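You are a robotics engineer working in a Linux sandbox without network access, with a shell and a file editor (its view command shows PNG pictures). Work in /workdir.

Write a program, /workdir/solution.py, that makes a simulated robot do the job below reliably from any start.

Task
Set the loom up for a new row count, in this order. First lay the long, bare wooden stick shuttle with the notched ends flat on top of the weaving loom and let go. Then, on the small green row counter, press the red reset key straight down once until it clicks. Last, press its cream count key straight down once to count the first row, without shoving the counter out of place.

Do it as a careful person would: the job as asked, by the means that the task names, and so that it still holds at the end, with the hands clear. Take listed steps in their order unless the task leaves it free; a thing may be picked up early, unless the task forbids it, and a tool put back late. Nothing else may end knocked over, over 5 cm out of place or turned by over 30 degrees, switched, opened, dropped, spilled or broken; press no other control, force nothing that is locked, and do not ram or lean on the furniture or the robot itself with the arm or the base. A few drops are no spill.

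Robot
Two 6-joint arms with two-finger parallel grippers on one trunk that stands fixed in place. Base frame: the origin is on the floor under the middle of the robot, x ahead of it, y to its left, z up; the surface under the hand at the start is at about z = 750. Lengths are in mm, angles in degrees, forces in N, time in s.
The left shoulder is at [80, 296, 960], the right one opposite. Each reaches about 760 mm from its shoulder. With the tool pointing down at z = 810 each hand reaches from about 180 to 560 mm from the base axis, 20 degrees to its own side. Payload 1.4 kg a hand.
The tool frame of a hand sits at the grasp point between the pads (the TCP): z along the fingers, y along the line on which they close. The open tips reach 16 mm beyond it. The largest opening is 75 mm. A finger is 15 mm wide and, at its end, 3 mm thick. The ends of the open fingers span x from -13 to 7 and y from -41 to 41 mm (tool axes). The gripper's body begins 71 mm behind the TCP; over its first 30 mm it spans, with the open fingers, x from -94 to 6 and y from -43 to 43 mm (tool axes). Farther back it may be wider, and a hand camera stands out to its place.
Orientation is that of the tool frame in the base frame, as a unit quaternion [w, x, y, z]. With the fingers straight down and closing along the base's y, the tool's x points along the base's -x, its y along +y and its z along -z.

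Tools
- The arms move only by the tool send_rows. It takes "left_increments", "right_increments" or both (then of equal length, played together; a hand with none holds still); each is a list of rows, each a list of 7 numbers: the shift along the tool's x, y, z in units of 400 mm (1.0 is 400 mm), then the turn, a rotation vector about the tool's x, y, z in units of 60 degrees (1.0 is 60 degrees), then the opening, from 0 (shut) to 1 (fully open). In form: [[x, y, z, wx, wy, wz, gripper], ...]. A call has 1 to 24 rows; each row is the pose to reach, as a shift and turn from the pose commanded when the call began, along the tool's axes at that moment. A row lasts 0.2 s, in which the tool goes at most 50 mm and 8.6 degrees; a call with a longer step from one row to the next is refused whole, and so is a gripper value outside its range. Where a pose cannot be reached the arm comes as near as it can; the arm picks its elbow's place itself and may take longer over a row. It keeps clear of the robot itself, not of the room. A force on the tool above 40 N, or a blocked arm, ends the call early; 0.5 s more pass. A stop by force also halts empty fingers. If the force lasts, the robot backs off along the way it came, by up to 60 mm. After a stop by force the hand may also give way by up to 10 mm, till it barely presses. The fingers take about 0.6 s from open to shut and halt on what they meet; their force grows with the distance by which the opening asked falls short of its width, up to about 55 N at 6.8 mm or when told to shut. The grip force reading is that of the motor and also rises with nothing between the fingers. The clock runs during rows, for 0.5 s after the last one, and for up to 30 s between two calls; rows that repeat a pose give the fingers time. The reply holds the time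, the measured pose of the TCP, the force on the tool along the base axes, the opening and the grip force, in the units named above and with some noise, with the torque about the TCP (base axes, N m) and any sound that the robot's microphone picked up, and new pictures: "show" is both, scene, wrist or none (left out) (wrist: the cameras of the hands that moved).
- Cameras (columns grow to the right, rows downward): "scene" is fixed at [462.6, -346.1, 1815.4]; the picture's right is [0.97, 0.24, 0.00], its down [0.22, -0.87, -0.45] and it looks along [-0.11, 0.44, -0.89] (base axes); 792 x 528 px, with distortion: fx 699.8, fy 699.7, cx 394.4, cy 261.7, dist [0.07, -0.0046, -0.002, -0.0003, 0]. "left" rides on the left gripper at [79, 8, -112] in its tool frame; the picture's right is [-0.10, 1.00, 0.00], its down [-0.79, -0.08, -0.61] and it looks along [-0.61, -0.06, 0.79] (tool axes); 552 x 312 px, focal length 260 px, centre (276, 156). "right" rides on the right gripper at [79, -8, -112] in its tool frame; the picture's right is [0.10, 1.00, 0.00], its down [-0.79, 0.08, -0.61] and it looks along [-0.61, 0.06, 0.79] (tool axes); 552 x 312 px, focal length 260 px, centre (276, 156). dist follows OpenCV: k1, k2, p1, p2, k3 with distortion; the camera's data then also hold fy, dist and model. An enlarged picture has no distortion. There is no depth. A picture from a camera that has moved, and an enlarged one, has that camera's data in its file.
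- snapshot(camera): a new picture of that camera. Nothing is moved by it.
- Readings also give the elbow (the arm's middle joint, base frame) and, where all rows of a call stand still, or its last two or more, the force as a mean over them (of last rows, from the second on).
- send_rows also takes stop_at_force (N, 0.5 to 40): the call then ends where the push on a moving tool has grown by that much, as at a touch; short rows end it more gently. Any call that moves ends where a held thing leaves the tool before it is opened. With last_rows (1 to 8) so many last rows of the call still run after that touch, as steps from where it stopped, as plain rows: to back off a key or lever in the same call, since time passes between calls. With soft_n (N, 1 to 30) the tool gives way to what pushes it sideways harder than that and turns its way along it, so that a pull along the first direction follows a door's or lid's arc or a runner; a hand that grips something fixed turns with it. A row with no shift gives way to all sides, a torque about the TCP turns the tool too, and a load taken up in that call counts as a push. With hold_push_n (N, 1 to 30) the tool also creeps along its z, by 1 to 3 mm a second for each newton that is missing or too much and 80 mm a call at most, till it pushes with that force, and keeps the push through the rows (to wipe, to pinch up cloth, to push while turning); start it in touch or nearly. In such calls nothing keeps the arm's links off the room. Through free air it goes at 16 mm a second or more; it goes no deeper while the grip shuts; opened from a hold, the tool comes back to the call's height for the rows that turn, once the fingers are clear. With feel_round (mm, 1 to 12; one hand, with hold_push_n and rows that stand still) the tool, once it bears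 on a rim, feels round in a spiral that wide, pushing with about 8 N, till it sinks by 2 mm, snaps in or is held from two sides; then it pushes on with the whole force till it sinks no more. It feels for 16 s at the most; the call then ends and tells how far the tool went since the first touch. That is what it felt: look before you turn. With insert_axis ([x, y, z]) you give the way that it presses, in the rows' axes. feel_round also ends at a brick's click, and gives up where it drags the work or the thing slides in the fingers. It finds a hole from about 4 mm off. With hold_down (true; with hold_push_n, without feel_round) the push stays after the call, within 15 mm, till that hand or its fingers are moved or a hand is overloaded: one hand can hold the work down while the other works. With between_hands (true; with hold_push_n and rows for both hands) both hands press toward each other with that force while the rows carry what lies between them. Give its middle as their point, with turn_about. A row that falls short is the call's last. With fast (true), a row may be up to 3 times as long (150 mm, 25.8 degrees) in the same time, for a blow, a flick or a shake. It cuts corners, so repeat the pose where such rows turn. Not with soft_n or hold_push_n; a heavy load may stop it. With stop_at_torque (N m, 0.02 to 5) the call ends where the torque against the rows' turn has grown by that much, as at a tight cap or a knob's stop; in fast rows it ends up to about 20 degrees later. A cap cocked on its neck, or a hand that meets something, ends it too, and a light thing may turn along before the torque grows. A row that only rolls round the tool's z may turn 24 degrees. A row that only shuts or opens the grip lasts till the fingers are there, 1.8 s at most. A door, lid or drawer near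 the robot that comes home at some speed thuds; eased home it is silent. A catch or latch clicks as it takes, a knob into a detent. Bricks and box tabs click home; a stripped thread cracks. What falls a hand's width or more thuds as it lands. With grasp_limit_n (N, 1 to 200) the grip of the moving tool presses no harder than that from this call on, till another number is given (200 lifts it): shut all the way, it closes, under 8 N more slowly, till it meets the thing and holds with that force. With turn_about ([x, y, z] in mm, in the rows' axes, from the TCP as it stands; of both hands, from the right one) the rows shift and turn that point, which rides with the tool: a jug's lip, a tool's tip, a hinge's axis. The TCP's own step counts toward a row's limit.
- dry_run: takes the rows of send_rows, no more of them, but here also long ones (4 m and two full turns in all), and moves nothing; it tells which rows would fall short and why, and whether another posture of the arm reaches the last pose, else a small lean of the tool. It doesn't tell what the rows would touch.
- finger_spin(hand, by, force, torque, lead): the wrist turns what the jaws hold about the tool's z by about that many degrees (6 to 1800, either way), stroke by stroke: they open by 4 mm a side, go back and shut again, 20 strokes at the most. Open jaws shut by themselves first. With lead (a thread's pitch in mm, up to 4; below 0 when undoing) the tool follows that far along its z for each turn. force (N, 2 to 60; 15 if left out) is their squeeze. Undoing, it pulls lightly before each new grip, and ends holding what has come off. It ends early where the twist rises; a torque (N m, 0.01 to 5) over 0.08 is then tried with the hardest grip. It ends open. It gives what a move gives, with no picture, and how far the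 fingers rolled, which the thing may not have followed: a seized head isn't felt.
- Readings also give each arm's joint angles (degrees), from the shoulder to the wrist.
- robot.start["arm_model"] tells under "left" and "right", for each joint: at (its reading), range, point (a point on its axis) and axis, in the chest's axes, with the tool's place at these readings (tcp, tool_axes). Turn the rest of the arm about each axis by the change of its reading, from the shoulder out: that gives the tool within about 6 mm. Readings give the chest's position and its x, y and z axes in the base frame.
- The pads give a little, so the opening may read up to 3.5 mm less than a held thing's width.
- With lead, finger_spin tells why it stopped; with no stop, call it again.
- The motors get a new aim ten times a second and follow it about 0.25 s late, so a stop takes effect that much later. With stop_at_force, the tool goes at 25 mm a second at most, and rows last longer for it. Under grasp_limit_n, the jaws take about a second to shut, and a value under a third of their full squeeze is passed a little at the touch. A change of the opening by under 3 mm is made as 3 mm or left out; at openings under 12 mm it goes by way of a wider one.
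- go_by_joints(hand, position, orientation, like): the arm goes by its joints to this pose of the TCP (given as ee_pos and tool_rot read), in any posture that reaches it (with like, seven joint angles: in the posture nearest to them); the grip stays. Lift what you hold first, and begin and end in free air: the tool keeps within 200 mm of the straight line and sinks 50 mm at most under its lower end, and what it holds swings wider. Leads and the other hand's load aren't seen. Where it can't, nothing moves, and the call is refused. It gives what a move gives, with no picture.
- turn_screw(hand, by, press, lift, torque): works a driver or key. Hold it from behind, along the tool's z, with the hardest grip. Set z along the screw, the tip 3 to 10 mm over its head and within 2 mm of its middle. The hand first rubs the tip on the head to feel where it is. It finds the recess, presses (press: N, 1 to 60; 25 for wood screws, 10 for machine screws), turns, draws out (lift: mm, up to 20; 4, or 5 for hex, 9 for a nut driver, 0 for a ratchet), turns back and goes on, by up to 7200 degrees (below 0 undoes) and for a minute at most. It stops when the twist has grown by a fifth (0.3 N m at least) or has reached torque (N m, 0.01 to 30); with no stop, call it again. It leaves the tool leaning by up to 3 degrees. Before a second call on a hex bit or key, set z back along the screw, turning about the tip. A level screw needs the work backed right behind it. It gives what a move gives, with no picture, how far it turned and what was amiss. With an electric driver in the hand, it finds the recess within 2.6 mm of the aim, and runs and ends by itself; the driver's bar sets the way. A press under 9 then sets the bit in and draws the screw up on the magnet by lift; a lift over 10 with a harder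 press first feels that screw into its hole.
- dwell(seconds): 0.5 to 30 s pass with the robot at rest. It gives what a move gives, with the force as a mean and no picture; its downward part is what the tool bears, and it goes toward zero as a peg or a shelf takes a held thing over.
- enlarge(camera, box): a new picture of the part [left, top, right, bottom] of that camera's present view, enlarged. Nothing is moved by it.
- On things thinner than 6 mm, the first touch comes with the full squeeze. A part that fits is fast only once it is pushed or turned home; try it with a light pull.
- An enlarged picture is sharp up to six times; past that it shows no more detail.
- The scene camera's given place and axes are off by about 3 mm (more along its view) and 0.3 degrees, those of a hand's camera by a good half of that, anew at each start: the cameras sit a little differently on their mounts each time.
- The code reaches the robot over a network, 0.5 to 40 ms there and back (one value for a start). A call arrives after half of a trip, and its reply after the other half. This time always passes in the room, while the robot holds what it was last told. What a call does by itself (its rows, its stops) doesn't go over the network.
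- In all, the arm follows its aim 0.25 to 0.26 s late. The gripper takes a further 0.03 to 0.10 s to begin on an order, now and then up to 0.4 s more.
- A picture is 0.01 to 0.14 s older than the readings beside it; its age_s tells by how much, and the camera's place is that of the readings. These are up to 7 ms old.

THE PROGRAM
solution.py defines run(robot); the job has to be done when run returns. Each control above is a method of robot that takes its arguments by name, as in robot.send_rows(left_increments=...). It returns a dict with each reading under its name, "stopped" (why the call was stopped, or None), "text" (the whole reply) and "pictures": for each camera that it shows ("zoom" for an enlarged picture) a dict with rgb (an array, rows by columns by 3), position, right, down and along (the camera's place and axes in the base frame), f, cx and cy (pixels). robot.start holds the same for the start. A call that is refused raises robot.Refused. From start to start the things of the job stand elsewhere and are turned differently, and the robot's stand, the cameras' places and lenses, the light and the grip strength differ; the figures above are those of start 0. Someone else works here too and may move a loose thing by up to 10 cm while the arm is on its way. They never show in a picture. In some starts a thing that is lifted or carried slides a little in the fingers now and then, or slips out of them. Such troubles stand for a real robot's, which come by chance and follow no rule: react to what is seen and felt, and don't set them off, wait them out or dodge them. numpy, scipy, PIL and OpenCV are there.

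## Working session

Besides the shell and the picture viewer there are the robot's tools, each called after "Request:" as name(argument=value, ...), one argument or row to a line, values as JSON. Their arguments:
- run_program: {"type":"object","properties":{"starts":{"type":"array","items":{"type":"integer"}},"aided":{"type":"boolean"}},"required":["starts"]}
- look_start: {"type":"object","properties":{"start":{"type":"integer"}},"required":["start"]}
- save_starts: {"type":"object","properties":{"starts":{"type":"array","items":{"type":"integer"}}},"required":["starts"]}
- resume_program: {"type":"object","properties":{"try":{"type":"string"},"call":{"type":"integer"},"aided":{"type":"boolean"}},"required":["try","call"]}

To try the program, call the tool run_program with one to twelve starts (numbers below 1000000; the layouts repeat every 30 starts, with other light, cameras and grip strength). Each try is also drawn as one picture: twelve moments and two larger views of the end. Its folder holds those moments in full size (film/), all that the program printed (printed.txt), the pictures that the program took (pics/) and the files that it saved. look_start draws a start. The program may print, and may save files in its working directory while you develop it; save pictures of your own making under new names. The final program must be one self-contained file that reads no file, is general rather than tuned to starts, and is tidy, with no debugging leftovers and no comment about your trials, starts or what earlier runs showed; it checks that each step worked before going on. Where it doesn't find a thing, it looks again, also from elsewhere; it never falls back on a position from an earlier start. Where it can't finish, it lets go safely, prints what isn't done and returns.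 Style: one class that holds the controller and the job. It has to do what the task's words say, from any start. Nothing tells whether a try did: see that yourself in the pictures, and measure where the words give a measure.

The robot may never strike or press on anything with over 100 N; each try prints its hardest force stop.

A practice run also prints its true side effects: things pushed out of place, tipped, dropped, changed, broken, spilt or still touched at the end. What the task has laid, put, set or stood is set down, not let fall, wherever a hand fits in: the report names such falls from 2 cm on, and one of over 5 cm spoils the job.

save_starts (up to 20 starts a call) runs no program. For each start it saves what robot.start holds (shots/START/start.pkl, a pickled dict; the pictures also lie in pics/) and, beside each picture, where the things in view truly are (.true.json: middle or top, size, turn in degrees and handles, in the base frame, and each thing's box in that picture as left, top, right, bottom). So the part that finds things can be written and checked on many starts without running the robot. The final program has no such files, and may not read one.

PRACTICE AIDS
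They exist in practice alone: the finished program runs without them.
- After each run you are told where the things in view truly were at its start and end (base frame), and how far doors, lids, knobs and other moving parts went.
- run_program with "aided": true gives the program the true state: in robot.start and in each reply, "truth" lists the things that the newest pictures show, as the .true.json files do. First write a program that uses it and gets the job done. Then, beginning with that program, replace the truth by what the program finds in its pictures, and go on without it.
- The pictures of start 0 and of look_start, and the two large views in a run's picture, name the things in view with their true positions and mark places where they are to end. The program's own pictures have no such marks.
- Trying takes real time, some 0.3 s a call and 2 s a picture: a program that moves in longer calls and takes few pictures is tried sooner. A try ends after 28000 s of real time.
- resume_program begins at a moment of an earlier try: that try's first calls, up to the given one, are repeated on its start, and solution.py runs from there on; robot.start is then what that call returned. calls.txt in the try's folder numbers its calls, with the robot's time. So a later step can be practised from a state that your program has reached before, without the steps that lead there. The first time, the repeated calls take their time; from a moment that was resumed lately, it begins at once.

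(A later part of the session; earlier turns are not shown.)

Request:
run_program(
  starts=[120,121,122,123,124,125,126,127,128,129],
)

```text
start 120: the program ran to its end; ended at 367 s after 244 calls; force stops 0; side effects: none; picture: runs/029_start120/film.png
truly, at the start (base frame, mm): long stick shuttle middle [574.0, -32.0, 753.0], turned -180.0 degrees; weaving loom middle [494.0, 294.0, 763.0], turned -14.0 degrees; row counter count key middle [301.0, -44.0, 771.0], slid to -0.0 (shut 0.0, open 2.0); kitchen scale middle [340.0, -510.0, 759.0], turned 90.0 degrees; yellow weft yarn middle [353.0, 199.0, 766.0]; yellow weft yarn middle [352.0, 200.0, 766.0]; yellow weft yarn middle [330.0, 195.0, 768.0]; yellow weft yarn middle [327.0, 196.0, 768.0]; white weft yarn middle [385.0, 154.0, 757.0]; white weft yarn middle [383.0, 154.0, 757.0]; kitchen scale tare button middle [426.0, -455.0, 769.0], slid to -0.0 (shut 0.0, open 2.0); yellow weft yarn middle [341.0, 211.0, 759.0]; copper weaving needle middle [413.0, 107.0, 752.0], turned 6.0 degrees; copper weaving needle middle [326.0, 105.0, 753.0], turned -87.0 degrees; warp thread middle [550.0, 212.0, 773.0]; warp thread middle [552.0, 217.0, 773.0]
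truly, at the end (base frame, mm): long stick shuttle middle [487.0, 309.0, 775.0], turned -104.0 degrees; weaving loom middle [494.0, 294.0, 763.0], turned -14.0 degrees; row counter reset key middle [301.0, -10.0, 771.0], slid to -0.0 (shut 0.0, open 2.0); row counter count key middle [301.0, -44.0, 771.0], slid to -0.0 (shut 0.0, open 2.0); kitchen scale middle [340.0, -510.0, 759.0], turned 90.0 degrees; thin cream skein middle [301.0, 637.0, 763.0]; small green yarn ball middle [351.0, 572.0, 764.0]; speckled white skein middle [269.0, 701.0, 771.0]; pale green skein middle [313.0, 710.0, 766.0]; white skein middle [403.0, 618.0, 769.0]; kitchen scale tare button middle [426.0, -455.0, 769.0], slid to -0.0 (shut 0.0, open 2.0); thick straw skein middle [367.0, 744.0, 777.0]; small shuttle with beige yarn middle [354.0, -304.0, 755.0], turned -170.0 degrees; small shuttle with white yarn middle [342.0, -252.0, 755.0], turned -174.0 degrees; knot of waste yarn middle [465.0, -333.0, 758.0]; rubber stamp middle [540.0, -440.0, 789.0], turned 95.0 degrees
truly, parts that move: row counter count key slides from 0 (shut) to 2 (open) mm: -0 at the start, -0 to 1.5 on the way, -0 at the end; kitchen scale tare button slides from 0 (shut) to 2 (open) mm: -0 at the start, -0 to -0 on the way, -0 at the end; row counter reset key slides from 0 (shut) to 2 (open) mm: -0 at the start, -0 to 1.5 on the way, -0 at the end; warp beam wing nut turns from 0 (shut) to 180 (open) degrees: 0 at the start, 0 to 0 on the way, 0 at the end; cloth beam wing nut turns from 0 (shut) to 180 (open) degrees: 0 at the start, 0 to 0 on the way, 0 at the end
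The shuttle lies on the loom and the counter is at row 1.

start 121: the program ran to its end; ended at 118 s after 96 calls; force stops 0; side effects: none; picture: runs/029_start121/film.png
truly, at the start (base frame, mm): long stick shuttle middle [591.0, -47.0, 753.0], turned -4.0 degrees; weaving loom middle [494.0, 244.0, 763.0], turned -14.0 degrees; row counter reset key middle [301.0, -60.0, 771.0], slid to -0.0 (shut 0.0, open 2.0); row counter count key middle [301.0, -94.0, 771.0], slid to -0.0 (shut 0.0, open 2.0); yellow weft yarn middle [353.0, 149.0, 766.0]; yellow weft yarn middle [352.0, 150.0, 766.0]; yellow weft yarn middle [330.0, 145.0, 768.0]; yellow weft yarn middle [327.0, 146.0, 768.0]; yellow weft yarn middle [341.0, 161.0, 759.0]; yellow weft yarn middle [338.0, 165.0, 758.0]; white weft yarn middle [383.0, 104.0, 757.0]; white weft yarn middle [385.0, 104.0, 757.0]; copper weaving needle middle [326.0, 55.0, 753.0], turned -87.0 degrees; copper weaving needle middle [413.0, 57.0, 752.0], turned 6.0 degrees; row counter middle [290.0, -80.0, 759.0], turned 90.0 degrees; warp thread middle [550.0, 162.0, 773.0]
truly, at the end (base frame, mm): long stick shuttle middle [520.0, 249.0, 774.0], turned 77.0 degrees; weaving loom middle [494.0, 244.0, 763.0], turned -14.0 degrees; row counter reset key middle [301.0, -60.0, 771.0], slid to -0.0 (shut 0.0, open 2.0); row counter count key middle [301.0, -94.0, 771.0], slid to -0.0 (shut 0.0, open 2.0); thin cream skein middle [301.0, 587.0, 763.0]; speckled white skein middle [269.0, 651.0, 771.0]; kitchen scale middle [340.0, -560.0, 759.0], turned 90.0 degrees; small green yarn ball middle [351.0, 522.0, 764.0]; pale green skein middle [313.0, 660.0, 766.0]; white skein middle [403.0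, 568.0, 769.0]; kitchen scale tare button middle [426.0, -505.0, 769.0], slid to -0.0 (shut 0.0, open 2.0); thick straw skein middle [367.0, 694.0, 777.0]; small shuttle with beige yarn middle [354.0, -354.0, 755.0], turned -170.0 degrees; small shuttle with white yarn middle [342.0, -302.0, 755.0], turned -174.0 degrees; knot of waste yarn middle [465.0, -383.0, 758.0]; rubber stamp middle [540.0, -490.0, 789.0], turned 95.0 degrees
truly, parts that move: row counter reset key slides from 0 (shut) to 2 (open) mm: -0 at the start, -0 to 1.5 on the way, -0 at the end; row counter count key slides from 0 (shut) to 2 (open) mm: -0 at the start, -0 to 1.5 on the way, -0 at the end; warp beam wing nut turns from 0 (shut) to 180 (open) degrees: 0 at the start, 0 to 0 on the way, 0 at the end; cloth beam wing nut turns from 0 (shut) to 180 (open) degrees: 0 at the start, 0 to 0 on the way, 0 at the end; kitchen scale tare button slides from 0 (shut) to 2 (open) mm: -0 at the start, -0 to -0 on the way, -0 at the end
The shuttle lies on the loom and the counter is at row 1.

start 122: the program ran to its end; ended at 112 s after 90 calls; force stops 0; side effects: none; picture: runs/029_start122/film.png
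truly, at the start (base frame, mm): long stick shuttle middle [535.0, 17.0, 753.0], turned 172.0 degrees; weaving loom middle [544.0, 294.0, 763.0], turned -14.0 degrees; row counter reset key middle [351.0, -10.0, 771.0], slid to -0.0 (shut 0.0, open 2.0); row counter count key middle [351.0, -44.0, 771.0], slid to -0.0 (shut 0.0, open 2.0); yellow weft yarn middle [377.0, 196.0, 768.0]; yellow weft yarn middle [380.0, 195.0, 768.0]; yellow weft yarn middle [403.0, 199.0, 766.0]; yellow weft yarn middle [402.0, 200.0, 766.0]; yellow weft yarn middle [388.0, 215.0, 758.0]; yellow weft yarn middle [391.0, 211.0, 759.0]; cloth beam wing nut middle [286.0, 179.0, 764.0], turned to 0.0 degrees (shut 0.0, open 180.0); white weft yarn middle [433.0, 154.0, 757.0]; white weft yarn middle [435.0, 154.0, 757.0]; copper weaving needle middle [376.0, 105.0, 753.0], turned -87.0 degrees; row counter middle [340.0, -30.0, 759.0], turned 90.0 degrees; copper weaving needle middle [463.0, 107.0, 752.0], turned 6.0 degrees
truly, at the end (base frame, mm): long stick shuttle middle [575.0, 300.0, 774.0], turned -104.0 degrees; weaving loom middle [544.0, 294.0, 763.0], turned -14.0 degrees; row counter reset key middle [351.0, -10.0, 771.0], slid to -0.0 (shut 0.0, open 2.0); row counter count key middle [351.0, -44.0, 771.0], slid to -0.0 (shut 0.0, open 2.0); thin cream skein middle [351.0, 637.0, 763.0]; kitchen scale middle [390.0, -510.0, 759.0], turned 90.0 degrees; small green yarn ball middle [401.0, 572.0, 764.0]; speckled white skein middle [319.0, 701.0, 771.0]; pale green skein middle [363.0, 710.0, 766.0]; white skein middle [453.0, 618.0, 769.0]; kitchen scale tare button middle [476.0, -455.0, 769.0], slid to -0.0 (shut 0.0, open 2.0); small red skein middle [411.0, 713.0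, 758.0]; thick straw skein middle [417.0, 744.0, 777.0]; small shuttle with beige yarn middle [404.0, -304.0, 755.0], turned -170.0 degrees; small shuttle with white yarn middle [392.0, -252.0, 755.0], turned -174.0 degrees; grey and orange skein middle [401.0, 834.0, 767.0]
truly, parts that move: row counter reset key slides from 0 (shut) to 2 (open) mm: -0 at the start, -0 to 1.5 on the way, -0 at the end; row counter count key slides from 0 (shut) to 2 (open) mm: -0 at the start, -0 to 1.5 on the way, -0 at the end; cloth beam wing nut turns from 0 (shut) to 180 (open) degrees: 0 at the start, 0 to 0 on the way, 0 at the end; kitchen scale tare button slides from 0 (shut) to 2 (open) mm: -0 at the start, -0 to -0 on the way, -0 at the end; warp beam wing nut turns from 0 (shut) to 180 (open) degrees: 0 at the start, 0 to 0 on the way, 0 at the end
The shuttle lies on the loom and the counter is at row 1.

start 123: the program ran to its end; ended at 180 s after 144 calls; force stops 0; side effects: none; picture: runs/029_start123/film.png
truly, at the start (base frame, mm): long stick shuttle middle [616.0, -43.0, 753.0], turned 171.0 degrees; weaving loom middle [494.0, 244.0, 763.0], turned -14.0 degrees; row counter reset key middle [301.0, -60.0, 771.0], slid to -0.0 (shut 0.0, open 2.0); row counter count key middle [301.0, -94.0, 771.0], slid to -0.0 (shut 0.0, open 2.0); yellow weft yarn middle [327.0, 146.0, 768.0]; yellow weft yarn middle [330.0, 145.0, 768.0]; yellow weft yarn middle [353.0, 149.0, 766.0]; yellow weft yarn middle [352.0, 150.0, 766.0]; yellow weft yarn middle [341.0, 161.0, 759.0]; yellow weft yarn middle [338.0, 165.0, 758.0]; row counter middle [290.0, -80.0, 759.0], turned 90.0 degrees; small shuttle with yellow yarn middle [330.0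, -250.0, 755.0], turned -178.0 degrees; white weft yarn middle [383.0, 104.0, 757.0]; white weft yarn middle [385.0, 104.0, 757.0]; copper weaving needle middle [326.0, 55.0, 753.0], turned -87.0 degrees; small shuttle with white yarn middle [342.0, -302.0, 755.0], turned -174.0 degrees
truly, at the end (base frame, mm): long stick shuttle middle [509.0, 243.0, 774.0], turned -105.0 degrees; weaving loom middle [494.0, 244.0, 763.0], turned -14.0 degrees; row counter reset key middle [301.0, -60.0, 771.0], slid to -0.0 (shut 0.0, open 2.0); row counter count key middle [301.0, -94.0, 771.0], slid to -0.0 (shut 0.0, open 2.0); thin cream skein middle [301.0, 587.0, 763.0]; speckled white skein middle [269.0, 651.0, 771.0]; small green yarn ball middle [351.0, 522.0, 764.0]; kitchen scale middle [340.0, -560.0, 759.0], turned 90.0 degrees; pale green skein middle [313.0, 660.0, 766.0]; white skein middle [403.0, 568.0, 769.0]; thick straw skein middle [367.0, 694.0, 777.0]; kitchen scale tare button middle [426.0, -505.0, 769.0], slid to -0.0 (shut 0.0, open 2.0); small shuttle with beige yarn middle [354.0, -354.0, 755.0], turned -170.0 degrees; small shuttle with white yarn middle [342.0, -302.0, 755.0], turned -174.0 degrees; knot of waste yarn middle [465.0, -383.0, 758.0]; small shuttle with yellow yarn middle [330.0, -250.0, 755.0], turned -178.0 degrees
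truly, parts that move: row counter reset key slides from 0 (shut) to 2 (open) mm: -0 at the start, -0 to 1.5 on the way, -0 at the end; row counter count key slides from 0 (shut) to 2 (open) mm: -0 at the start, -0 to 1.5 on the way, -0 at the end; warp beam wing nut turns from 0 (shut) to 180 (open) degrees: 0 at the start, 0 to 0 on the way, 0 at the end; cloth beam wing nut turns from 0 (shut) to 180 (open) degrees: 0 at the start, 0 to 0 on the way, 0 at the end; kitchen scale tare button slides from 0 (shut) to 2 (open) mm: -0 at the start, -0 to -0 on the way, -0 at the end
The shuttle lies on the loom and the counter is at row 1.

start 124: the program ran to its end; ended at 119 s after 97 calls; force stops 0; side effects: none; picture: runs/029_start124/film.png
truly, at the start (base frame, mm): long stick shuttle middle [566.0, 3.0, 753.0], turned -7.0 degrees; weaving loom middle [494.0, 294.0, 763.0], turned -14.0 degrees; row counter reset key middle [301.0, -10.0, 771.0], slid to -0.0 (shut 0.0, open 2.0); row counter count key middle [301.0, -44.0, 771.0], slid to -0.0 (shut 0.0, open 2.0); yellow weft yarn middle [353.0, 199.0, 766.0]; yellow weft yarn middle [352.0, 200.0, 766.0]; small shuttle with yellow yarn middle [330.0, -200.0, 755.0], turned -178.0 degrees; yellow weft yarn middle [330.0, 195.0, 768.0]; yellow weft yarn middle [327.0, 196.0, 768.0]; yellow weft yarn middle [341.0, 211.0, 759.0]; yellow weft yarn middle [338.0, 215.0, 758.0]; white weft yarn middle [385.0, 154.0, 757.0]; white weft yarn middle [383.0, 154.0, 757.0]; row counter middle [290.0, -30.0, 759.0], turned 90.0 degrees; small shuttle with white yarn middle [342.0, -252.0, 755.0], turned -174.0 degrees; long silver weaving needle middle [510.0, -125.0, 752.0], turned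 90.0 degrees
truly, at the end (base frame, mm): long stick shuttle middle [522.0, 292.0, 774.0], turned 76.0 degrees; weaving loom middle [494.0, 294.0, 763.0], turned -14.0 degrees; row counter reset key middle [301.0, -10.0, 771.0], slid to -0.0 (shut 0.0, open 2.0); row counter count key middle [301.0, -44.0, 771.0], slid to -0.0 (shut 0.0, open 2.0); small green yarn ball middle [351.0, 572.0, 764.0]; thin cream skein middle [301.0, 637.0, 763.0]; kitchen scale middle [340.0, -510.0, 759.0], turned 90.0 degrees; speckled white skein middle [269.0, 701.0, 771.0]; white skein middle [403.0, 618.0, 769.0]; pale green skein middle [313.0, 710.0, 766.0]; kitchen scale tare button middle [426.0, -455.0, 769.0], slid to -0.0 (shut 0.0, open 2.0); thick straw skein middle [367.0, 744.0, 777.0]; small shuttle with beige yarn middle [354.0, -304.0, 755.0], turned -170.0 degrees; small shuttle with white yarn middle [342.0, -252.0, 755.0], turned -174.0 degrees; knot of waste yarn middle [465.0, -333.0, 758.0]; rubber stamp middle [540.0, -440.0, 789.0], turned 95.0 degrees
truly, parts that move: row counter reset key slides from 0 (shut) to 2 (open) mm: -0 at the start, -0 to 1.5 on the way, -0 at the end; row counter count key slides from 0 (shut) to 2 (open) mm: -0 at the start, -0 to 1.2 on the way, -0 at the end; kitchen scale tare button slides from 0 (shut) to 2 (open) mm: -0 at the start, -0 to -0 on the way, -0 at the end; warp beam wing nut turns from 0 (shut) to 180 (open) degrees: 0 at the start, 0 to 0 on the way, 0 at the end; cloth beam wing nut turns from 0 (shut) to 180 (open) degrees: 0 at the start, 0 to 0 on the way, 0 at the end
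The shuttle lies on the loom and the counter is at row 1.

start 125: the program ran to its end; ended at 115 s after 94 calls; force stops 0; side effects: none; picture: runs/029_start125/film.png
truly, at the start (base frame, mm): long stick shuttle middle [566.0, -25.0, 753.0], turned 7.0 degrees; weaving loom middle [494.0, 244.0, 763.0], turned -14.0 degrees; row counter reset key middle [301.0, -60.0, 771.0], slid to -0.0 (shut 0.0, open 2.0); row counter count key middle [301.0, -94.0, 771.0], slid to -0.0 (shut 0.0, open 2.0); yellow weft yarn middle [353.0, 149.0, 766.0]; yellow weft yarn middle [330.0, 145.0, 768.0]; yellow weft yarn middle [352.0, 150.0, 766.0]; yellow weft yarn middle [327.0, 146.0, 768.0]; yellow weft yarn middle [341.0, 161.0, 759.0]; yellow weft yarn middle [338.0, 165.0, 758.0]; white weft yarn middle [383.0, 104.0, 757.0]; white weft yarn middle [385.0, 104.0, 757.0]; cloth beam wing nut middle [236.0, 129.0, 764.0], turned to 0.0 degrees (shut 0.0, open 180.0); copper weaving needle middle [326.0, 55.0, 753.0], turned -87.0 degrees; copper weaving needle middle [413.0, 57.0, 752.0], turned 6.0 degrees; row counter middle [290.0, -80.0, 759.0], turned 90.0 degrees
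truly, at the end (base frame, mm): long stick shuttle middle [521.0, 248.0, 774.0], turned 76.0 degrees; weaving loom middle [494.0, 244.0, 763.0], turned -14.0 degrees; row counter reset key middle [301.0, -60.0, 771.0], slid to -0.0 (shut 0.0, open 2.0); row counter count key middle [301.0, -94.0, 771.0], slid to -0.0 (shut 0.0, open 2.0); thin cream skein middle [301.0, 587.0, 763.0]; speckled white skein middle [269.0, 651.0, 771.0]; kitchen scale middle [340.0, -560.0, 759.0], turned 90.0 degrees; small green yarn ball middle [351.0, 522.0, 764.0]; pale green skein middle [313.0, 660.0, 766.0]; white skein middle [403.0, 568.0, 769.0]; kitchen scale tare button middle [426.0, -505.0, 769.0], slid to -0.0 (shut 0.0, open 2.0); thick straw skein middle [367.0, 694.0, 777.0]; small shuttle with beige yarn middle [354.0, -354.0, 755.0], turned -170.0 degrees; small shuttle with white yarn middle [342.0, -302.0, 755.0], turned -174.0 degrees; knot of waste yarn middle [465.0, -383.0, 758.0]; small shuttle with yellow yarn middle [330.0, -250.0, 755.0], turned -178.0 degrees
truly, parts that move: row counter reset key slides from 0 (shut) to 2 (open) mm: -0 at the start, -0 to 1.5 on the way, -0 at the end; row counter count key slides from 0 (shut) to 2 (open) mm: -0 at the start, -0 to 1.5 on the way, -0 at the end; cloth beam wing nut turns from 0 (shut) to 180 (open) degrees: 0 at the start, 0 to 0 on the way, 0 at the end; kitchen scale tare button slides from 0 (shut) to 2 (open) mm: -0 at the start, -0 to -0 on the way, -0 at the end; warp beam wing nut turns from 0 (shut) to 180 (open) degrees: 0 at the start, 0 to 0 on the way, 0 at the end
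The shuttle lies on the loom and the counter is at row 1.

start 126: the program ran to its end; ended at 122 s after 96 calls; force stops 0; side effects: none; picture: runs/029_start126/film.png
truly, at the start (base frame, mm): long stick shuttle middle [415.0, -51.0, 753.0], turned 10.0 degrees; weaving loom middle [444.0, 244.0, 763.0], turned -14.0 degrees; row counter reset key middle [251.0, -60.0, 771.0], slid to -0.0 (shut 0.0, open 2.0); row counter count key middle [251.0, -94.0, 771.0], slid to -0.0 (shut 0.0, open 2.0); yellow weft yarn middle [303.0, 149.0, 766.0]; yellow weft yarn middle [302.0, 150.0, 766.0]; yellow weft yarn middle [280.0, 145.0, 768.0]; yellow weft yarn middle [277.0, 146.0, 768.0]; yellow weft yarn middle [291.0, 161.0, 759.0]; yellow weft yarn middle [288.0, 165.0, 758.0]; white weft yarn middle [335.0, 105.0, 757.0]; white weft yarn middle [333.0, 104.0, 757.0]; warp thread middle [500.0, 162.0, 773.0]; warp thread middle [501.0, 167.0, 773.0]; copper weaving needle middle [363.0, 57.0, 752.0], turned 6.0 degrees; warp thread middle [503.0, 173.0, 773.0]
truly, at the end (base frame, mm): long stick shuttle middle [472.0, 242.0, 774.0], turned 76.0 degrees; weaving loom middle [444.0, 244.0, 763.0], turned -14.0 degrees; row counter reset key middle [251.0, -60.0, 771.0], slid to -0.0 (shut 0.0, open 2.0); row counter count key middle [251.0, -94.0, 771.0], slid to -0.0 (shut 0.0, open 2.0); kitchen scale middle [290.0, -560.0, 759.0], turned 90.0 degrees; small green yarn ball middle [301.0, 523.0, 764.0]; thin cream skein middle [250.0, 587.0, 763.0]; speckled white skein middle [219.0, 651.0, 771.0]; white skein middle [353.0, 568.0, 769.0]; kitchen scale tare button middle [376.0, -505.0, 769.0], slid to -0.0 (shut 0.0,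 open 2.0); pale green skein middle [263.0, 660.0, 766.0]; thick straw skein middle [317.0, 695.0, 777.0]; small shuttle with beige yarn middle [304.0, -354.0, 755.0], turned -170.0 degrees; knot of waste yarn middle [416.0, -383.0, 758.0]; small shuttle with white yarn middle [292.0, -302.0, 755.0], turned -174.0 degrees; rubber stamp middle [490.0, -490.0, 789.0], turned 95.0 degrees
truly, parts that move: row counter reset key slides from 0 (shut) to 2 (open) mm: -0 at the start, -0 to 1.5 on the way, -0 at the end; row counter count key slides from 0 (shut) to 2 (open) mm: -0 at the start, -0 to 1.5 on the way, -0 at the end; warp beam wing nut turns from 0 (shut) to 180 (open) degrees: 0 at the start, 0 to 0 on the way, 0 at the end; cloth beam wing nut turns from 0 (shut) to 180 (open) degrees: 0 at the start, 0 to 0 on the way, 0 at the end; kitchen scale tare button slides from 0 (shut) to 2 (open) mm: -0 at the start, -0 to -0 on the way, -0 at the end
The shuttle lies on the loom and the counter is at row 1.

start 127: the program ran to its end; ended at 122 s after 95 calls; force stops 0; side effects: none; picture: runs/029_start127/film.png
truly, at the start (base frame, mm): long stick shuttle middle [509.0, -38.0, 753.0], turned -177.0 degrees; weaving loom middle [494.0, 244.0, 763.0], turned -14.0 degrees; row counter reset key middle [301.0, -60.0, 771.0], slid to -0.0 (shut 0.0, open 2.0); row counter count key middle [301.0, -94.0, 771.0], slid to -0.0 (shut 0.0, open 2.0); yellow weft yarn middle [353.0, 149.0, 766.0]; yellow weft yarn middle [352.0, 150.0, 766.0]; yellow weft yarn middle [330.0, 145.0, 768.0]; yellow weft yarn middle [327.0, 146.0, 768.0]; yellow weft yarn middle [338.0, 165.0, 758.0]; yellow weft yarn middle [341.0, 161.0, 759.0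]; white weft yarn middle [385.0, 104.0, 757.0]; white weft yarn middle [383.0, 104.0, 757.0]; row counter middle [290.0, -80.0, 759.0], turned 90.0 degrees; cloth beam wing nut middle [236.0, 129.0, 764.0], turned to 0.0 degrees (shut 0.0, open 180.0); copper weaving needle middle [413.0, 57.0, 752.0], turned 6.0 degrees; small shuttle with yellow yarn middle [330.0, -250.0, 755.0], turned -178.0 degrees
truly, at the end (base frame, mm): long stick shuttle middle [516.0, 243.0, 774.0], turned -104.0 degrees; weaving loom middle [494.0, 244.0, 763.0], turned -14.0 degrees; row counter reset key middle [301.0, -61.0, 771.0], slid to -0.0 (shut 0.0, open 2.0); row counter count key middle [300.0, -95.0, 771.0], slid to -0.0 (shut 0.0, open 2.0); thin cream skein middle [301.0, 587.0, 763.0]; kitchen scale middle [340.0, -560.0, 759.0], turned 90.0 degrees; speckled white skein middle [269.0, 651.0, 771.0]; small green yarn ball middle [351.0, 522.0, 764.0]; pale green skein middle [313.0, 660.0, 766.0]; white skein middle [403.0, 568.0, 769.0]; kitchen scale tare button middle [426.0, -505.0, 769.0], slid to -0.0 (shut 0.0, open 2.0); small red skein middle [361.0, 663.0, 758.0]; thick straw skein middle [367.0, 694.0, 777.0]; small shuttle with beige yarn middle [354.0, -354.0, 755.0], turned -170.0 degrees; small shuttle with white yarn middle [342.0, -302.0, 755.0], turned -174.0 degrees; grey and orange skein middle [351.0, 784.0, 767.0]
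truly, parts that move: row counter reset key slides from 0 (shut) to 2 (open) mm: -0 at the start, -0 to 1.5 on the way, -0 at the end; row counter count key slides from 0 (shut) to 2 (open) mm: -0 at the start, -0 to 1.5 on the way, -0 at the end; cloth beam wing nut turns from 0 (shut) to 180 (open) degrees: 0 at the start, 0 to 0 on the way, 0 at the end; kitchen scale tare button slides from 0 (shut) to 2 (open) mm: -0 at the start, -0 to -0 on the way, -0 at the end; warp beam wing nut turns from 0 (shut) to 180 (open) degrees: 0 at the start, 0 to 0 on the way, 0 at the end
The shuttle lies on the loom and the counter is at row 1.

start 128: the program ran to its end; ended at 154 s after 111 calls; force stops 0; side effects: none; picture: runs/029_start128/film.png
truly, at the start (base frame, mm): long stick shuttle middle [531.0, -53.0, 753.0], turned 15.0 degrees; weaving loom middle [494.0, 244.0, 763.0], turned -14.0 degrees; row counter reset key middle [301.0, -60.0, 771.0], slid to -0.0 (shut 0.0, open 2.0); row counter count key middle [301.0, -94.0, 771.0], slid to -0.0 (shut 0.0, open 2.0); yellow weft yarn middle [353.0, 149.0, 766.0]; yellow weft yarn middle [352.0, 150.0, 766.0]; yellow weft yarn middle [330.0, 145.0, 768.0]; yellow weft yarn middle [327.0, 146.0, 768.0]; yellow weft yarn middle [341.0, 161.0, 759.0]; yellow weft yarn middle [338.0, 165.0, 758.0]; white weft yarn middle [385.0, 105.0, 757.0]; white weft yarn middle [383.0, 104.0, 757.0]; row counter middle [290.0, -80.0, 759.0], turned 90.0 degrees; cloth beam wing nut middle [236.0, 129.0, 764.0], turned to 0.0 degrees (shut 0.0, open 180.0); copper weaving needle middle [326.0, 55.0, 753.0], turned -87.0 degrees; copper weaving needle middle [413.0, 57.0, 752.0], turned 6.0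 degrees
truly, at the end (base frame, mm): long stick shuttle middle [523.0, 245.0, 774.0], turned 76.0 degrees; weaving loom middle [494.0, 244.0, 763.0], turned -14.0 degrees; row counter reset key middle [301.0, -60.0, 771.0], slid to -0.0 (shut 0.0, open 2.0); row counter count key middle [301.0, -94.0, 771.0], slid to -0.0 (shut 0.0, open 2.0); thin cream skein middle [300.0, 587.0, 763.0]; small green yarn ball middle [351.0, 523.0, 764.0]; speckled white skein middle [269.0, 651.0, 771.0]; kitchen scale middle [340.0, -560.0, 759.0], turned 90.0 degrees; pale green skein middle [313.0, 660.0, 766.0]; white skein middle [403.0, 568.0, 769.0]; kitchen scale tare button middle [426.0, -505.0, 769.0], slid to -0.0 (shut 0.0, open 2.0); thick straw skein middle [367.0, 695.0, 777.0]; small shuttle with beige yarn middle [354.0, -354.0, 755.0], turned -170.0 degrees; small shuttle with white yarn middle [342.0, -302.0, 755.0], turned -174.0 degrees; knot of waste yarn middle [466.0, -383.0, 758.0]; small shuttle with yellow yarn middle [330.0, -250.0, 755.0], turned -178.0 degrees
truly, parts that move: row counter reset key slides from 0 (shut) to 2 (open) mm: -0 at the start, -0 to 1.5 on the way, -0 at the end; row counter count key slides from 0 (shut) to 2 (open) mm: -0 at the start, -0 to 1.5 on the way, -0 at the end; cloth beam wing nut turns from 0 (shut) to 180 (open) degrees: 0 at the start, 0 to 0 on the way, 0 at the end; kitchen scale tare button slides from 0 (shut) to 2 (open) mm: -0 at the start, -0 to -0 on the way, -0 at the end; warp beam wing nut turns from 0 (shut) to 180 (open) degrees: 0 at the start, 0 to 0 on the way, 0 at the end
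The shuttle lies on the loom and the counter is at row 1.

start 129: the program ran to its end; ended at 217 s after 158 calls; force stops 0; side effects: none; picture: runs/029_start129/film.png
truly, at the start (base frame, mm): long stick shuttle middle [525.0, -47.0, 753.0], turned -3.0 degrees; weaving loom middle [494.0, 244.0, 763.0], turned -14.0 degrees; row counter reset key middle [301.0, -60.0, 771.0], slid to -0.0 (shut 0.0, open 2.0); row counter count key middle [301.0, -94.0, 771.0], slid to -0.0 (shut 0.0, open 2.0); yellow weft yarn middle [327.0, 146.0, 768.0]; yellow weft yarn middle [330.0, 145.0, 768.0]; yellow weft yarn middle [353.0, 149.0, 766.0]; yellow weft yarn middle [352.0, 150.0, 766.0]; yellow weft yarn middle [338.0, 165.0, 758.0]; yellow weft yarn middle [341.0, 161.0, 759.0]; white weft yarn middle [383.0, 104.0, 757.0]; white weft yarn middle [385.0, 105.0, 757.0]; row counter middle [290.0, -80.0, 759.0], turned 90.0 degrees; copper weaving needle middle [326.0, 55.0, 753.0], turned -87.0 degrees; copper weaving needle middle [413.0, 57.0, 752.0], turned 6.0 degrees; small shuttle with yellow yarn middle [330.0, -250.0, 755.0], turned -178.0 degrees
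truly, at the end (base frame, mm): long stick shuttle middle [523.0, 236.0, 774.0], turned 76.0 degrees; weaving loom middle [494.0, 244.0, 763.0], turned -14.0 degrees; row counter reset key middle [301.0, -60.0, 771.0], slid to -0.0 (shut 0.0, open 2.0); row counter count key middle [301.0, -94.0, 771.0], slid to -0.0 (shut 0.0, open 2.0); thin cream skein middle [300.0, 587.0, 763.0]; speckled white skein middle [269.0, 651.0, 771.0]; kitchen scale middle [340.0, -560.0, 759.0], turned 90.0 degrees; small green yarn ball middle [351.0, 523.0, 764.0]; pale green skein middle [313.0, 660.0, 766.0]; white skein middle [403.0, 568.0, 769.0]; thick straw skein middle [367.0, 695.0, 777.0]; kitchen scale tare button middle [426.0, -505.0, 769.0], slid to -0.0 (shut 0.0, open 2.0); small shuttle with beige yarn middle [354.0, -354.0, 755.0], turned -170.0 degrees; small shuttle with white yarn middle [342.0, -302.0, 755.0], turned -174.0 degrees; knot of waste yarn middle [466.0, -383.0, 758.0]; rubber stamp middle [540.0, -490.0, 789.0], turned 95.0 degrees
truly, parts that move: row counter reset key slides from 0 (shut) to 2 (open) mm: -0 at the start, -0 to 1.5 on the way, -0 at the end; row counter count key slides from 0 (shut) to 2 (open) mm: -0 at the start, -0 to 1.5 on the way, -0 at the end; kitchen scale tare button slides from 0 (shut) to 2 (open) mm: -0 at the start, -0 to -0 on the way, -0 at the end; warp beam wing nut turns from 0 (shut) to 180 (open) degrees: 0 at the start, 0 to 0 on the way, 0 at the end; cloth beam wing nut turns from 0 (shut) to 180 (open) degrees: 0 at the start, 0 to 0 on the way, 0 at the end
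The shuttle lies on the loom and the counter is at row 1.
```

```bash
cd /workdir && cat dev/sum2.py; echo ------; cat dev/fin.py; echo ------; cat dev/seq.sh; echo ------; ls runs/029_start120; ls runs/029_start120/pics | head -80; head -30 runs/029_start120/calls.txt
```

```text
import sys,glob,re
for d in sorted(glob.glob('/workdir/runs/'+sys.argv[1])):
    out=[]; carrying=False
    for l in open(d+'/trace.txt'):
        l=l.rstrip()
        m=re.search(r'snapshot (\w+) \[\(\[(.*?)\], ([-\d.]+), (\d+)\)',l)
        if m:
            v=[round(float(x)) for x in m.group(2).split(',')]; tr=f"{v[0]},{v[1]},{v[2]}/{round(float(m.group(3)))}/{m.group(4)}"
            if m.group(1)=='scene' and (not out or 'S('+tr not in ''.join(out[-3:])): out.append(f"S({tr})")
        if l.startswith('sight_held'): out.append(f"z{v[2]}/{m0}" if (m0:=tr.split('/')[-1]) else '')
        if l.startswith('plan') and 'None' not in l:
            g=re.search(r'\(\(\[(.*?)\] R\[(.*?)\]\) \((\d+ \d+)\)',l); n=[round(float(x)) for x in (g.group(1)+','+g.group(2)).split(',')]
            out.append(f"\n  plan {n} g({g.group(3)})")
        if l.startswith('sight_shuttle'):
            g=re.search(r'-> \(\[(.*?)\] R\[(.*?)\]',l)
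            if not g: out.append('sight!')
            elif abs(float(g.group(1).split(',')[2])-757)>.1: out.append('sight'+str([round(float(x)) for x in (g.group(1)+','+g.group(2)).split(',')]))
        if l.startswith('touch_down'): out.append('td'+re.search(r'-> ([-\d.]+)',l).group(1)[:-1])
        if re.match(r'(pick|carry|lay|press|hover|take_fix) .*-> False',l): out.append(l.split()[0]+'!')
        if re.match(r'(find_\w+|confirm_shuttle) .*-> None',l): out.append(l.split()[0]+'!')
        if l.startswith('swing_clear') and not prev.lstrip().count('mean force'): out.append('SWUNG')
        if 'FORCED' in l: out.append('DROP')
        if 'left the tool' in l: out.append('SLIP')
        if 'out of reach' in l: out.append('oor')
        if re.search(r'w[\d.]+ stopped',l) and 'left the tool' not in l: out.append('STOP')
        if l.startswith('sight_counter'): out.append(l.split()[-2].strip(')'))
        if 'click' in l: out.append('c%d'%l.count('click'))
        if 'Traceback' in l: out.append('TRACEBACK')
        prev=l
    print('==',d.split('/')[-1],' '.join(out))
------
import sys,glob,cv2,numpy as np,os
rows=[]
for d in sorted(glob.glob('/workdir/runs/'+sys.argv[1]),key=lambda s:int(s.split('start')[-1])):
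    z=sorted(glob.glob(d+'/pics/*zoom*.png'))
    ims=[cv2.resize(cv2.imread(p),(212,120),interpolation=cv2.INTER_AREA) for p in (z[-5],z[-3],z[-1])]
    im=np.hstack(ims); cv2.putText(im,d.split('start')[-1],(2,16),0,0.6,(0,255,255),2); rows.append(im)
if len(rows)%2: rows.append(0*rows[0])
h=len(rows)//2
cv2.imwrite('/workdir/dev/v.png',np.hstack([np.vstack(rows[:h]),np.vstack(rows[h:])]))
------
for d in runs/$1_start*; do echo -n "${d#*start}: "; ls $d/pics | grep png | grep -v '^000' | sed -E 's/.*_(.).*/\1/' | tr -d '\n'; echo; done
------
calls.txt
film
film.png
pics
printed.txt
solution.py
000_left.json
000_left.png
000_right.json
000_right.png
000_scene.json
000_scene.png
003_scene.json
003_scene.png
004_zoom.json
004_zoom.png
006_zoom.json
006_zoom.png
007_zoom.json
007_zoom.png
010_left.json
010_left.png
016_left.json
016_left.png
017_zoom.json
017_zoom.png
023_scene.json
023_scene.png
024_zoom.json
024_zoom.png
026_zoom.json
026_zoom.png
027_zoom.json
027_zoom.png
030_right.json
030_right.png
036_right.json
036_right.png
061_scene.json
061_scene.png
062_zoom.json
062_zoom.png
064_zoom.json
064_zoom.png
065_zoom.json
065_zoom.png
068_right.json
068_right.png
073_right.json
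073_right.png
094_scene.json
094_scene.png
095_zoom.json
095_zoom.png
097_zoom.json
097_zoom.png
098_zoom.json
098_zoom.png
101_right.json
101_right.png
107_right.json
107_right.png
124_right.json
124_right.png
126_right.json
126_right.png
128_right.json
128_right.png
134_right.json
134_right.png
150_scene.json
150_scene.png
151_zoom.json
151_zoom.png
152_zoom.json
152_zoom.png
153_zoom.json
153_zoom.png
156_left.json
156_left.png
161_left.json
161_left.png
181_scene.json
181_scene.png
182_zoom.json
182_zoom.png
1 3.0 s send_rows
2 4.6 s send_rows
3 4.6 s snapshot
4 14.5 s enlarge
5 16.2 s enlarge
6 16.7 s enlarge
7 24.8 s send_rows
8 24.9 s snapshot
9 30.6 s send_rows
10 31.8 s send_rows
11 32.9 s send_rows
12 33.8 s send_rows
13 33.8 s snapshot
14 35.8 s enlarge
15 37.8 s send_rows
16 38.5 s send_rows
17 43.1 s send_rows
18 43.1 s snapshot
19 54.1 s enlarge
20 55.6 s enlarge
21 56.0 s enlarge
22 68.3 s send_rows
23 68.3 s snapshot
24 71.6 s send_rows
25 72.7 s send_rows
26 73.5 s send_rows
27 74.2 s send_rows
28 74.3 s snapshot
29 76.8 s send_rows
30 77.5 s send_rows
```

View /workdir/runs/029_start120/film.png

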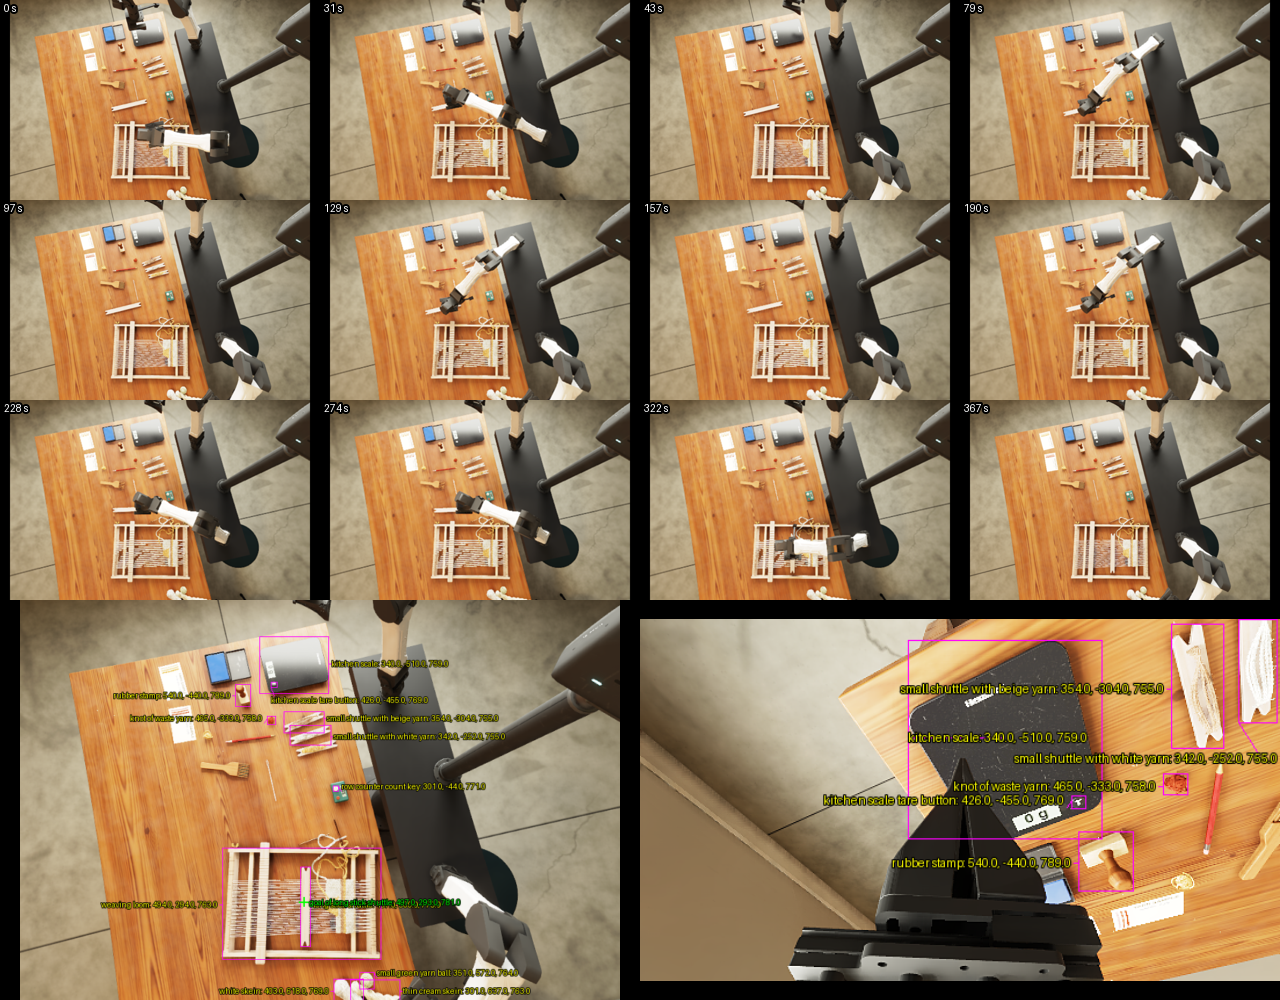

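```bash
cd /workdir && python3 dev/fin.py '029_start*' && cp dev/v.png dev/v_029_displays.png && sh dev/seq.sh 029 && for d in runs/029_start*; do echo "$d: $(cat $d/printed.txt | tr '\n' '|')"; done; for s in 120 123 128 129; do echo "== $s"; awk '{printf "%s:%s ", $1, substr($4,1,4)}' runs/029_start$s/calls.txt; echo; ls runs/029_start$s/pics | grep png | tr '\n' ' '; echo; done
```

```text
120: szzzllzszzzrrszzzrrszzzrrrrrrszzzllszzzllllllllszszrrzrzrzrzrz
121: szzzllllllllszszrrzrzrzrzrz
122: szzzllllllllszszrrzrzrzrzrz
123: szzzrrrrrrszzzllllllllszszrrzrzrzrzrz
124: szzzllllllllszszrrzrzrzrzrz
125: szzzllllllllszszrrzrzrzrzrz
126: szzzllllllllszszrrzrzrzrzrz
127: szzzllllllllszszrrzrzrzrzrz
128: szzzllzszzzllllllllszszrrzrzrzrzrz
129: szzzllzszzzrrrrrrszzzllllllllszszrrzrzrzrzrz
runs/029_start120: The shuttle lies on the loom and the counter is at row 1.|
runs/029_start121: The shuttle lies on the loom and the counter is at row 1.|
runs/029_start122: The shuttle lies on the loom and the counter is at row 1.|
runs/029_start123: The shuttle lies on the loom and the counter is at row 1.|
runs/029_start124: The shuttle lies on the loom and the counter is at row 1.|
runs/029_start125: The shuttle lies on the loom and the counter is at row 1.|
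runs/029_start126: The shuttle lies on the loom and the counter is at row 1.|
runs/029_start127: The shuttle lies on the loom and the counter is at row 1.|
runs/029_start128: The shuttle lies on the loom and the counter is at row 1.|
runs/029_start129: The shuttle lies on the loom and the counter is at row 1.|
== 120
1:send 2:send 3:snap 4:enla 5:enla 6:enla 7:send 8:snap 9:send 10:send 11:send 12:send 13:snap 14:enla 15:send 16:send 17:send 18:snap 19:enla 20:enla 21:enla 22:send 23:snap 24:send 25:send 26:send 27:send 28:snap 29:send 30:send 31:send 32:send 33:send 34:send 35:send 36:send 37:send 38:send 39:send 40:send 41:send 42:send 43:send 44:send 45:send 46:send 47:send 48:send 49:snap 50:enla 51:enla 52:enla 53:send 54:snap 55:send 56:send 57:send 58:send 59:snap 60:send 61:send 62:send 63:send 64:send 65:send 66:send 67:send 68:send 69:send 70:send 71:send 72:send 73:send 74:send 75:send 76:send 77:snap 78:enla 79:enla 80:enla 81:send 82:snap 83:send 84:send 85:send 86:send 87:send 88:snap 89:send 90:send 91:send 92:send 93:send 94:send 95:send 96:send 97:send 98:send 99:send 100:send 101:send 102:send 103:snap 104:send 105:snap 106:send 107:snap 108:send 109:send 110:send 111:send 112:send 113:snap 114:send 115:send 116:send 117:send 118:send 119:send 120:send 121:send 122:send 123:send 124:send 125:send 126:send 127:snap 128:enla 129:enla 130:enla 131:send 132:snap 133:send 134:send 135:send 136:send 137:snap 138:send 139:send 140:send 141:send 142:send 143:send 144:send 145:send 146:send 147:send 148:send 149:send 150:send 151:send 152:send 153:send 154:send 155:snap 156:enla 157:enla 158:enla 159:send 160:snap 161:send 162:send 163:send 164:send 165:snap 166:send 167:send 168:send 169:send 170:send 171:send 172:send 173:send 174:send 175:send 176:send 177:send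 178:send 179:snap 180:send 181:snap 182:send 183:snap 184:send 185:snap 186:send 187:snap 188:send 189:send 190:send 191:send 192:snap 193:send 194:send 195:send 196:send 197:send 198:send 199:send 200:send 201:send 202:send 203:send 204:send 205:send 206:snap 207:enla 208:snap 209:enla 210:send 211:snap 212:snap 213:enla 214:send 215:send 216:send 217:send 218:send 219:snap 220:enla 221:send 222:send 223:send 224:send 225:send 226:send 227:snap 228:enla 229:send 230:send 231:send 232:send 233:snap 234:enla 235:send 236:send 237:send 238:send 239:send 240:send 241:snap 242:enla 243:send 244:send 
000_left.png 000_right.png 000_scene.png 003_scene.png 004_zoom.png 006_zoom.png 007_zoom.png 010_left.png 016_left.png 017_zoom.png 023_scene.png 024_zoom.png 026_zoom.png 027_zoom.png 030_right.png 036_right.png 061_scene.png 062_zoom.png 064_zoom.png 065_zoom.png 068_right.png 073_right.png 094_scene.png 095_zoom.png 097_zoom.png 098_zoom.png 101_right.png 107_right.png 124_right.png 126_right.png 128_right.png 134_right.png 150_scene.png 151_zoom.png 152_zoom.png 153_zoom.png 156_left.png 161_left.png 181_scene.png 182_zoom.png 183_zoom.png 184_zoom.png 187_left.png 192_left.png 207_left.png 209_left.png 211_left.png 213_left.png 215_left.png 221_left.png 236_scene.png 237_zoom.png 238_scene.png 239_zoom.png 241_right.png 242_right.png 243_zoom.png 249_right.png 250_zoom.png 258_right.png 259_zoom.png 264_right.png 265_zoom.png 272_right.png 273_zoom.png 
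== 123
1:send 2:send 3:snap 4:enla 5:enla 6:enla 7:send 8:snap 9:send 10:send 11:send 12:send 13:snap 14:send 15:send 16:send 17:send 18:send 19:send 20:send 21:send 22:send 23:send 24:send 25:send 26:send 27:send 28:snap 29:send 30:snap 31:send 32:snap 33:send 34:send 35:send 36:send 37:send 38:send 39:snap 40:send 41:send 42:send 43:send 44:send 45:send 46:send 47:send 48:send 49:send 50:send 51:send 52:send 53:snap 54:enla 55:enla 56:enla 57:send 58:snap 59:send 60:send 61:send 62:send 63:send 64:snap 65:send 66:send 67:send 68:send 69:send 70:send 71:send 72:send 73:send 74:send 75:send 76:send 77:send 78:snap 79:send 80:snap 81:send 82:snap 83:send 84:snap 85:send 86:snap 87:send 88:send 89:send 90:send 91:snap 92:send 93:send 94:send 95:send 96:send 97:send 98:send 99:send 100:send 101:send 102:send 103:send 104:send 105:send 106:send 107:snap 108:enla 109:snap 110:enla 111:send 112:snap 113:snap 114:enla 115:send 116:send 117:send 118:send 119:snap 120:enla 121:send 122:send 123:send 124:send 125:send 126:send 127:snap 128:enla 129:send 130:send 131:send 132:send 133:snap 134:enla 135:send 136:send 137:send 138:send 139:send 140:send 141:snap 142:enla 143:send 144:send 
000_left.png 000_right.png 000_scene.png 004_scene.png 005_zoom.png 007_zoom.png 008_zoom.png 011_right.png 017_right.png 035_right.png 037_right.png 039_right.png 047_right.png 064_scene.png 065_zoom.png 066_zoom.png 067_zoom.png 070_left.png 077_left.png 093_left.png 096_left.png 098_left.png 100_left.png 103_left.png 108_left.png 126_scene.png 127_zoom.png 128_scene.png 129_zoom.png 131_right.png 132_right.png 134_zoom.png 139_right.png 140_zoom.png 148_right.png 149_zoom.png 154_right.png 155_zoom.png 163_right.png 164_zoom.png 
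== 128
1:send 2:send 3:snap 4:enla 5:enla 6:enla 7:send 8:snap 9:send 10:send 11:send 12:send 13:snap 14:enla 15:send 16:send 17:send 18:snap 19:enla 20:enla 21:enla 22:send 23:snap 24:send 25:send 26:send 27:send 28:send 29:snap 30:send 31:send 32:send 33:send 34:send 35:send 36:send 37:send 38:send 39:send 40:send 41:send 42:send 43:snap 44:send 45:snap 46:send 47:snap 48:send 49:snap 50:send 51:snap 52:send 53:send 54:send 55:send 56:snap 57:send 58:send 59:send 60:send 61:send 62:send 63:send 64:send 65:send 66:send 67:send 68:send 69:send 70:send 71:send 72:snap 73:enla 74:snap 75:enla 76:send 77:snap 78:snap 79:enla 80:send 81:send 82:send 83:send 84:send 85:snap 86:enla 87:send 88:send 89:send 90:send 91:send 92:send 93:snap 94:enla 95:send 96:send 97:send 98:send 99:send 100:snap 101:enla 102:send 103:send 104:send 105:send 106:send 107:send 108:snap 109:enla 110:send 111:send 
000_left.png 000_right.png 000_scene.png 004_scene.png 005_zoom.png 007_zoom.png 008_zoom.png 011_left.png 017_left.png 018_zoom.png 024_scene.png 025_zoom.png 027_zoom.png 028_zoom.png 031_left.png 038_left.png 055_left.png 057_left.png 059_left.png 061_left.png 064_left.png 069_left.png 088_scene.png 089_zoom.png 090_scene.png 091_zoom.png 094_right.png 095_right.png 096_zoom.png 103_right.png 104_zoom.png 112_right.png 113_zoom.png 119_right.png 120_zoom.png 128_right.png 129_zoom.png 
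== 129
1:send 2:send 3:snap 4:enla 5:enla 6:enla 7:send 8:snap 9:send 10:send 11:send 12:send 13:send 14:snap 15:enla 16:send 17:send 18:send 19:snap 20:enla 21:enla 22:enla 23:send 24:snap 25:send 26:send 27:send 28:send 29:snap 30:send 31:send 32:send 33:send 34:send 35:send 36:send 37:send 38:send 39:send 40:send 41:send 42:snap 43:send 44:snap 45:send 46:snap 47:send 48:send 49:send 50:send 51:send 52:send 53:snap 54:send 55:send 56:send 57:send 58:send 59:send 60:send 61:send 62:send 63:send 64:send 65:send 66:snap 67:enla 68:enla 69:enla 70:send 71:snap 72:send 73:send 74:send 75:send 76:send 77:snap 78:send 79:send 80:send 81:send 82:send 83:send 84:send 85:send 86:send 87:send 88:send 89:send 90:send 91:send 92:snap 93:send 94:snap 95:send 96:snap 97:send 98:snap 99:send 100:snap 101:send 102:send 103:send 104:snap 105:send 106:send 107:send 108:send 109:send 110:send 111:send 112:send 113:send 114:send 115:send 116:send 117:send 118:send 119:send 120:snap 121:enla 122:snap 123:enla 124:send 125:snap 126:snap 127:enla 128:send 129:send 130:send 131:send 132:snap 133:enla 134:send 135:send 136:send 137:send 138:send 139:send 140:snap 141:enla 142:send 143:send 144:send 145:send 146:send 147:snap 148:enla 149:send 150:send 151:send 152:send 153:send 154:send 155:snap 156:enla 157:send 158:send 
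000_left.png 000_right.png 000_scene.png 004_scene.png 005_zoom.png 007_zoom.png 008_zoom.png 011_left.png 018_left.png 019_zoom.png 024_scene.png 025_zoom.png 027_zoom.png 028_zoom.png 031_right.png 037_right.png 052_right.png 054_right.png 057_right.png 065_right.png 080_scene.png 081_zoom.png 082_zoom.png 083_zoom.png 086_left.png 093_left.png 110_left.png 112_left.png 114_left.png 116_left.png 119_left.png 123_left.png 141_scene.png 142_zoom.png 143_scene.png 144_zoom.png 147_right.png 148_right.png 149_zoom.png 154_right.png 155_zoom.png 163_right.png 164_zoom.png 170_right.png 171_zoom.png 179_right.png 180_zoom.png 
```

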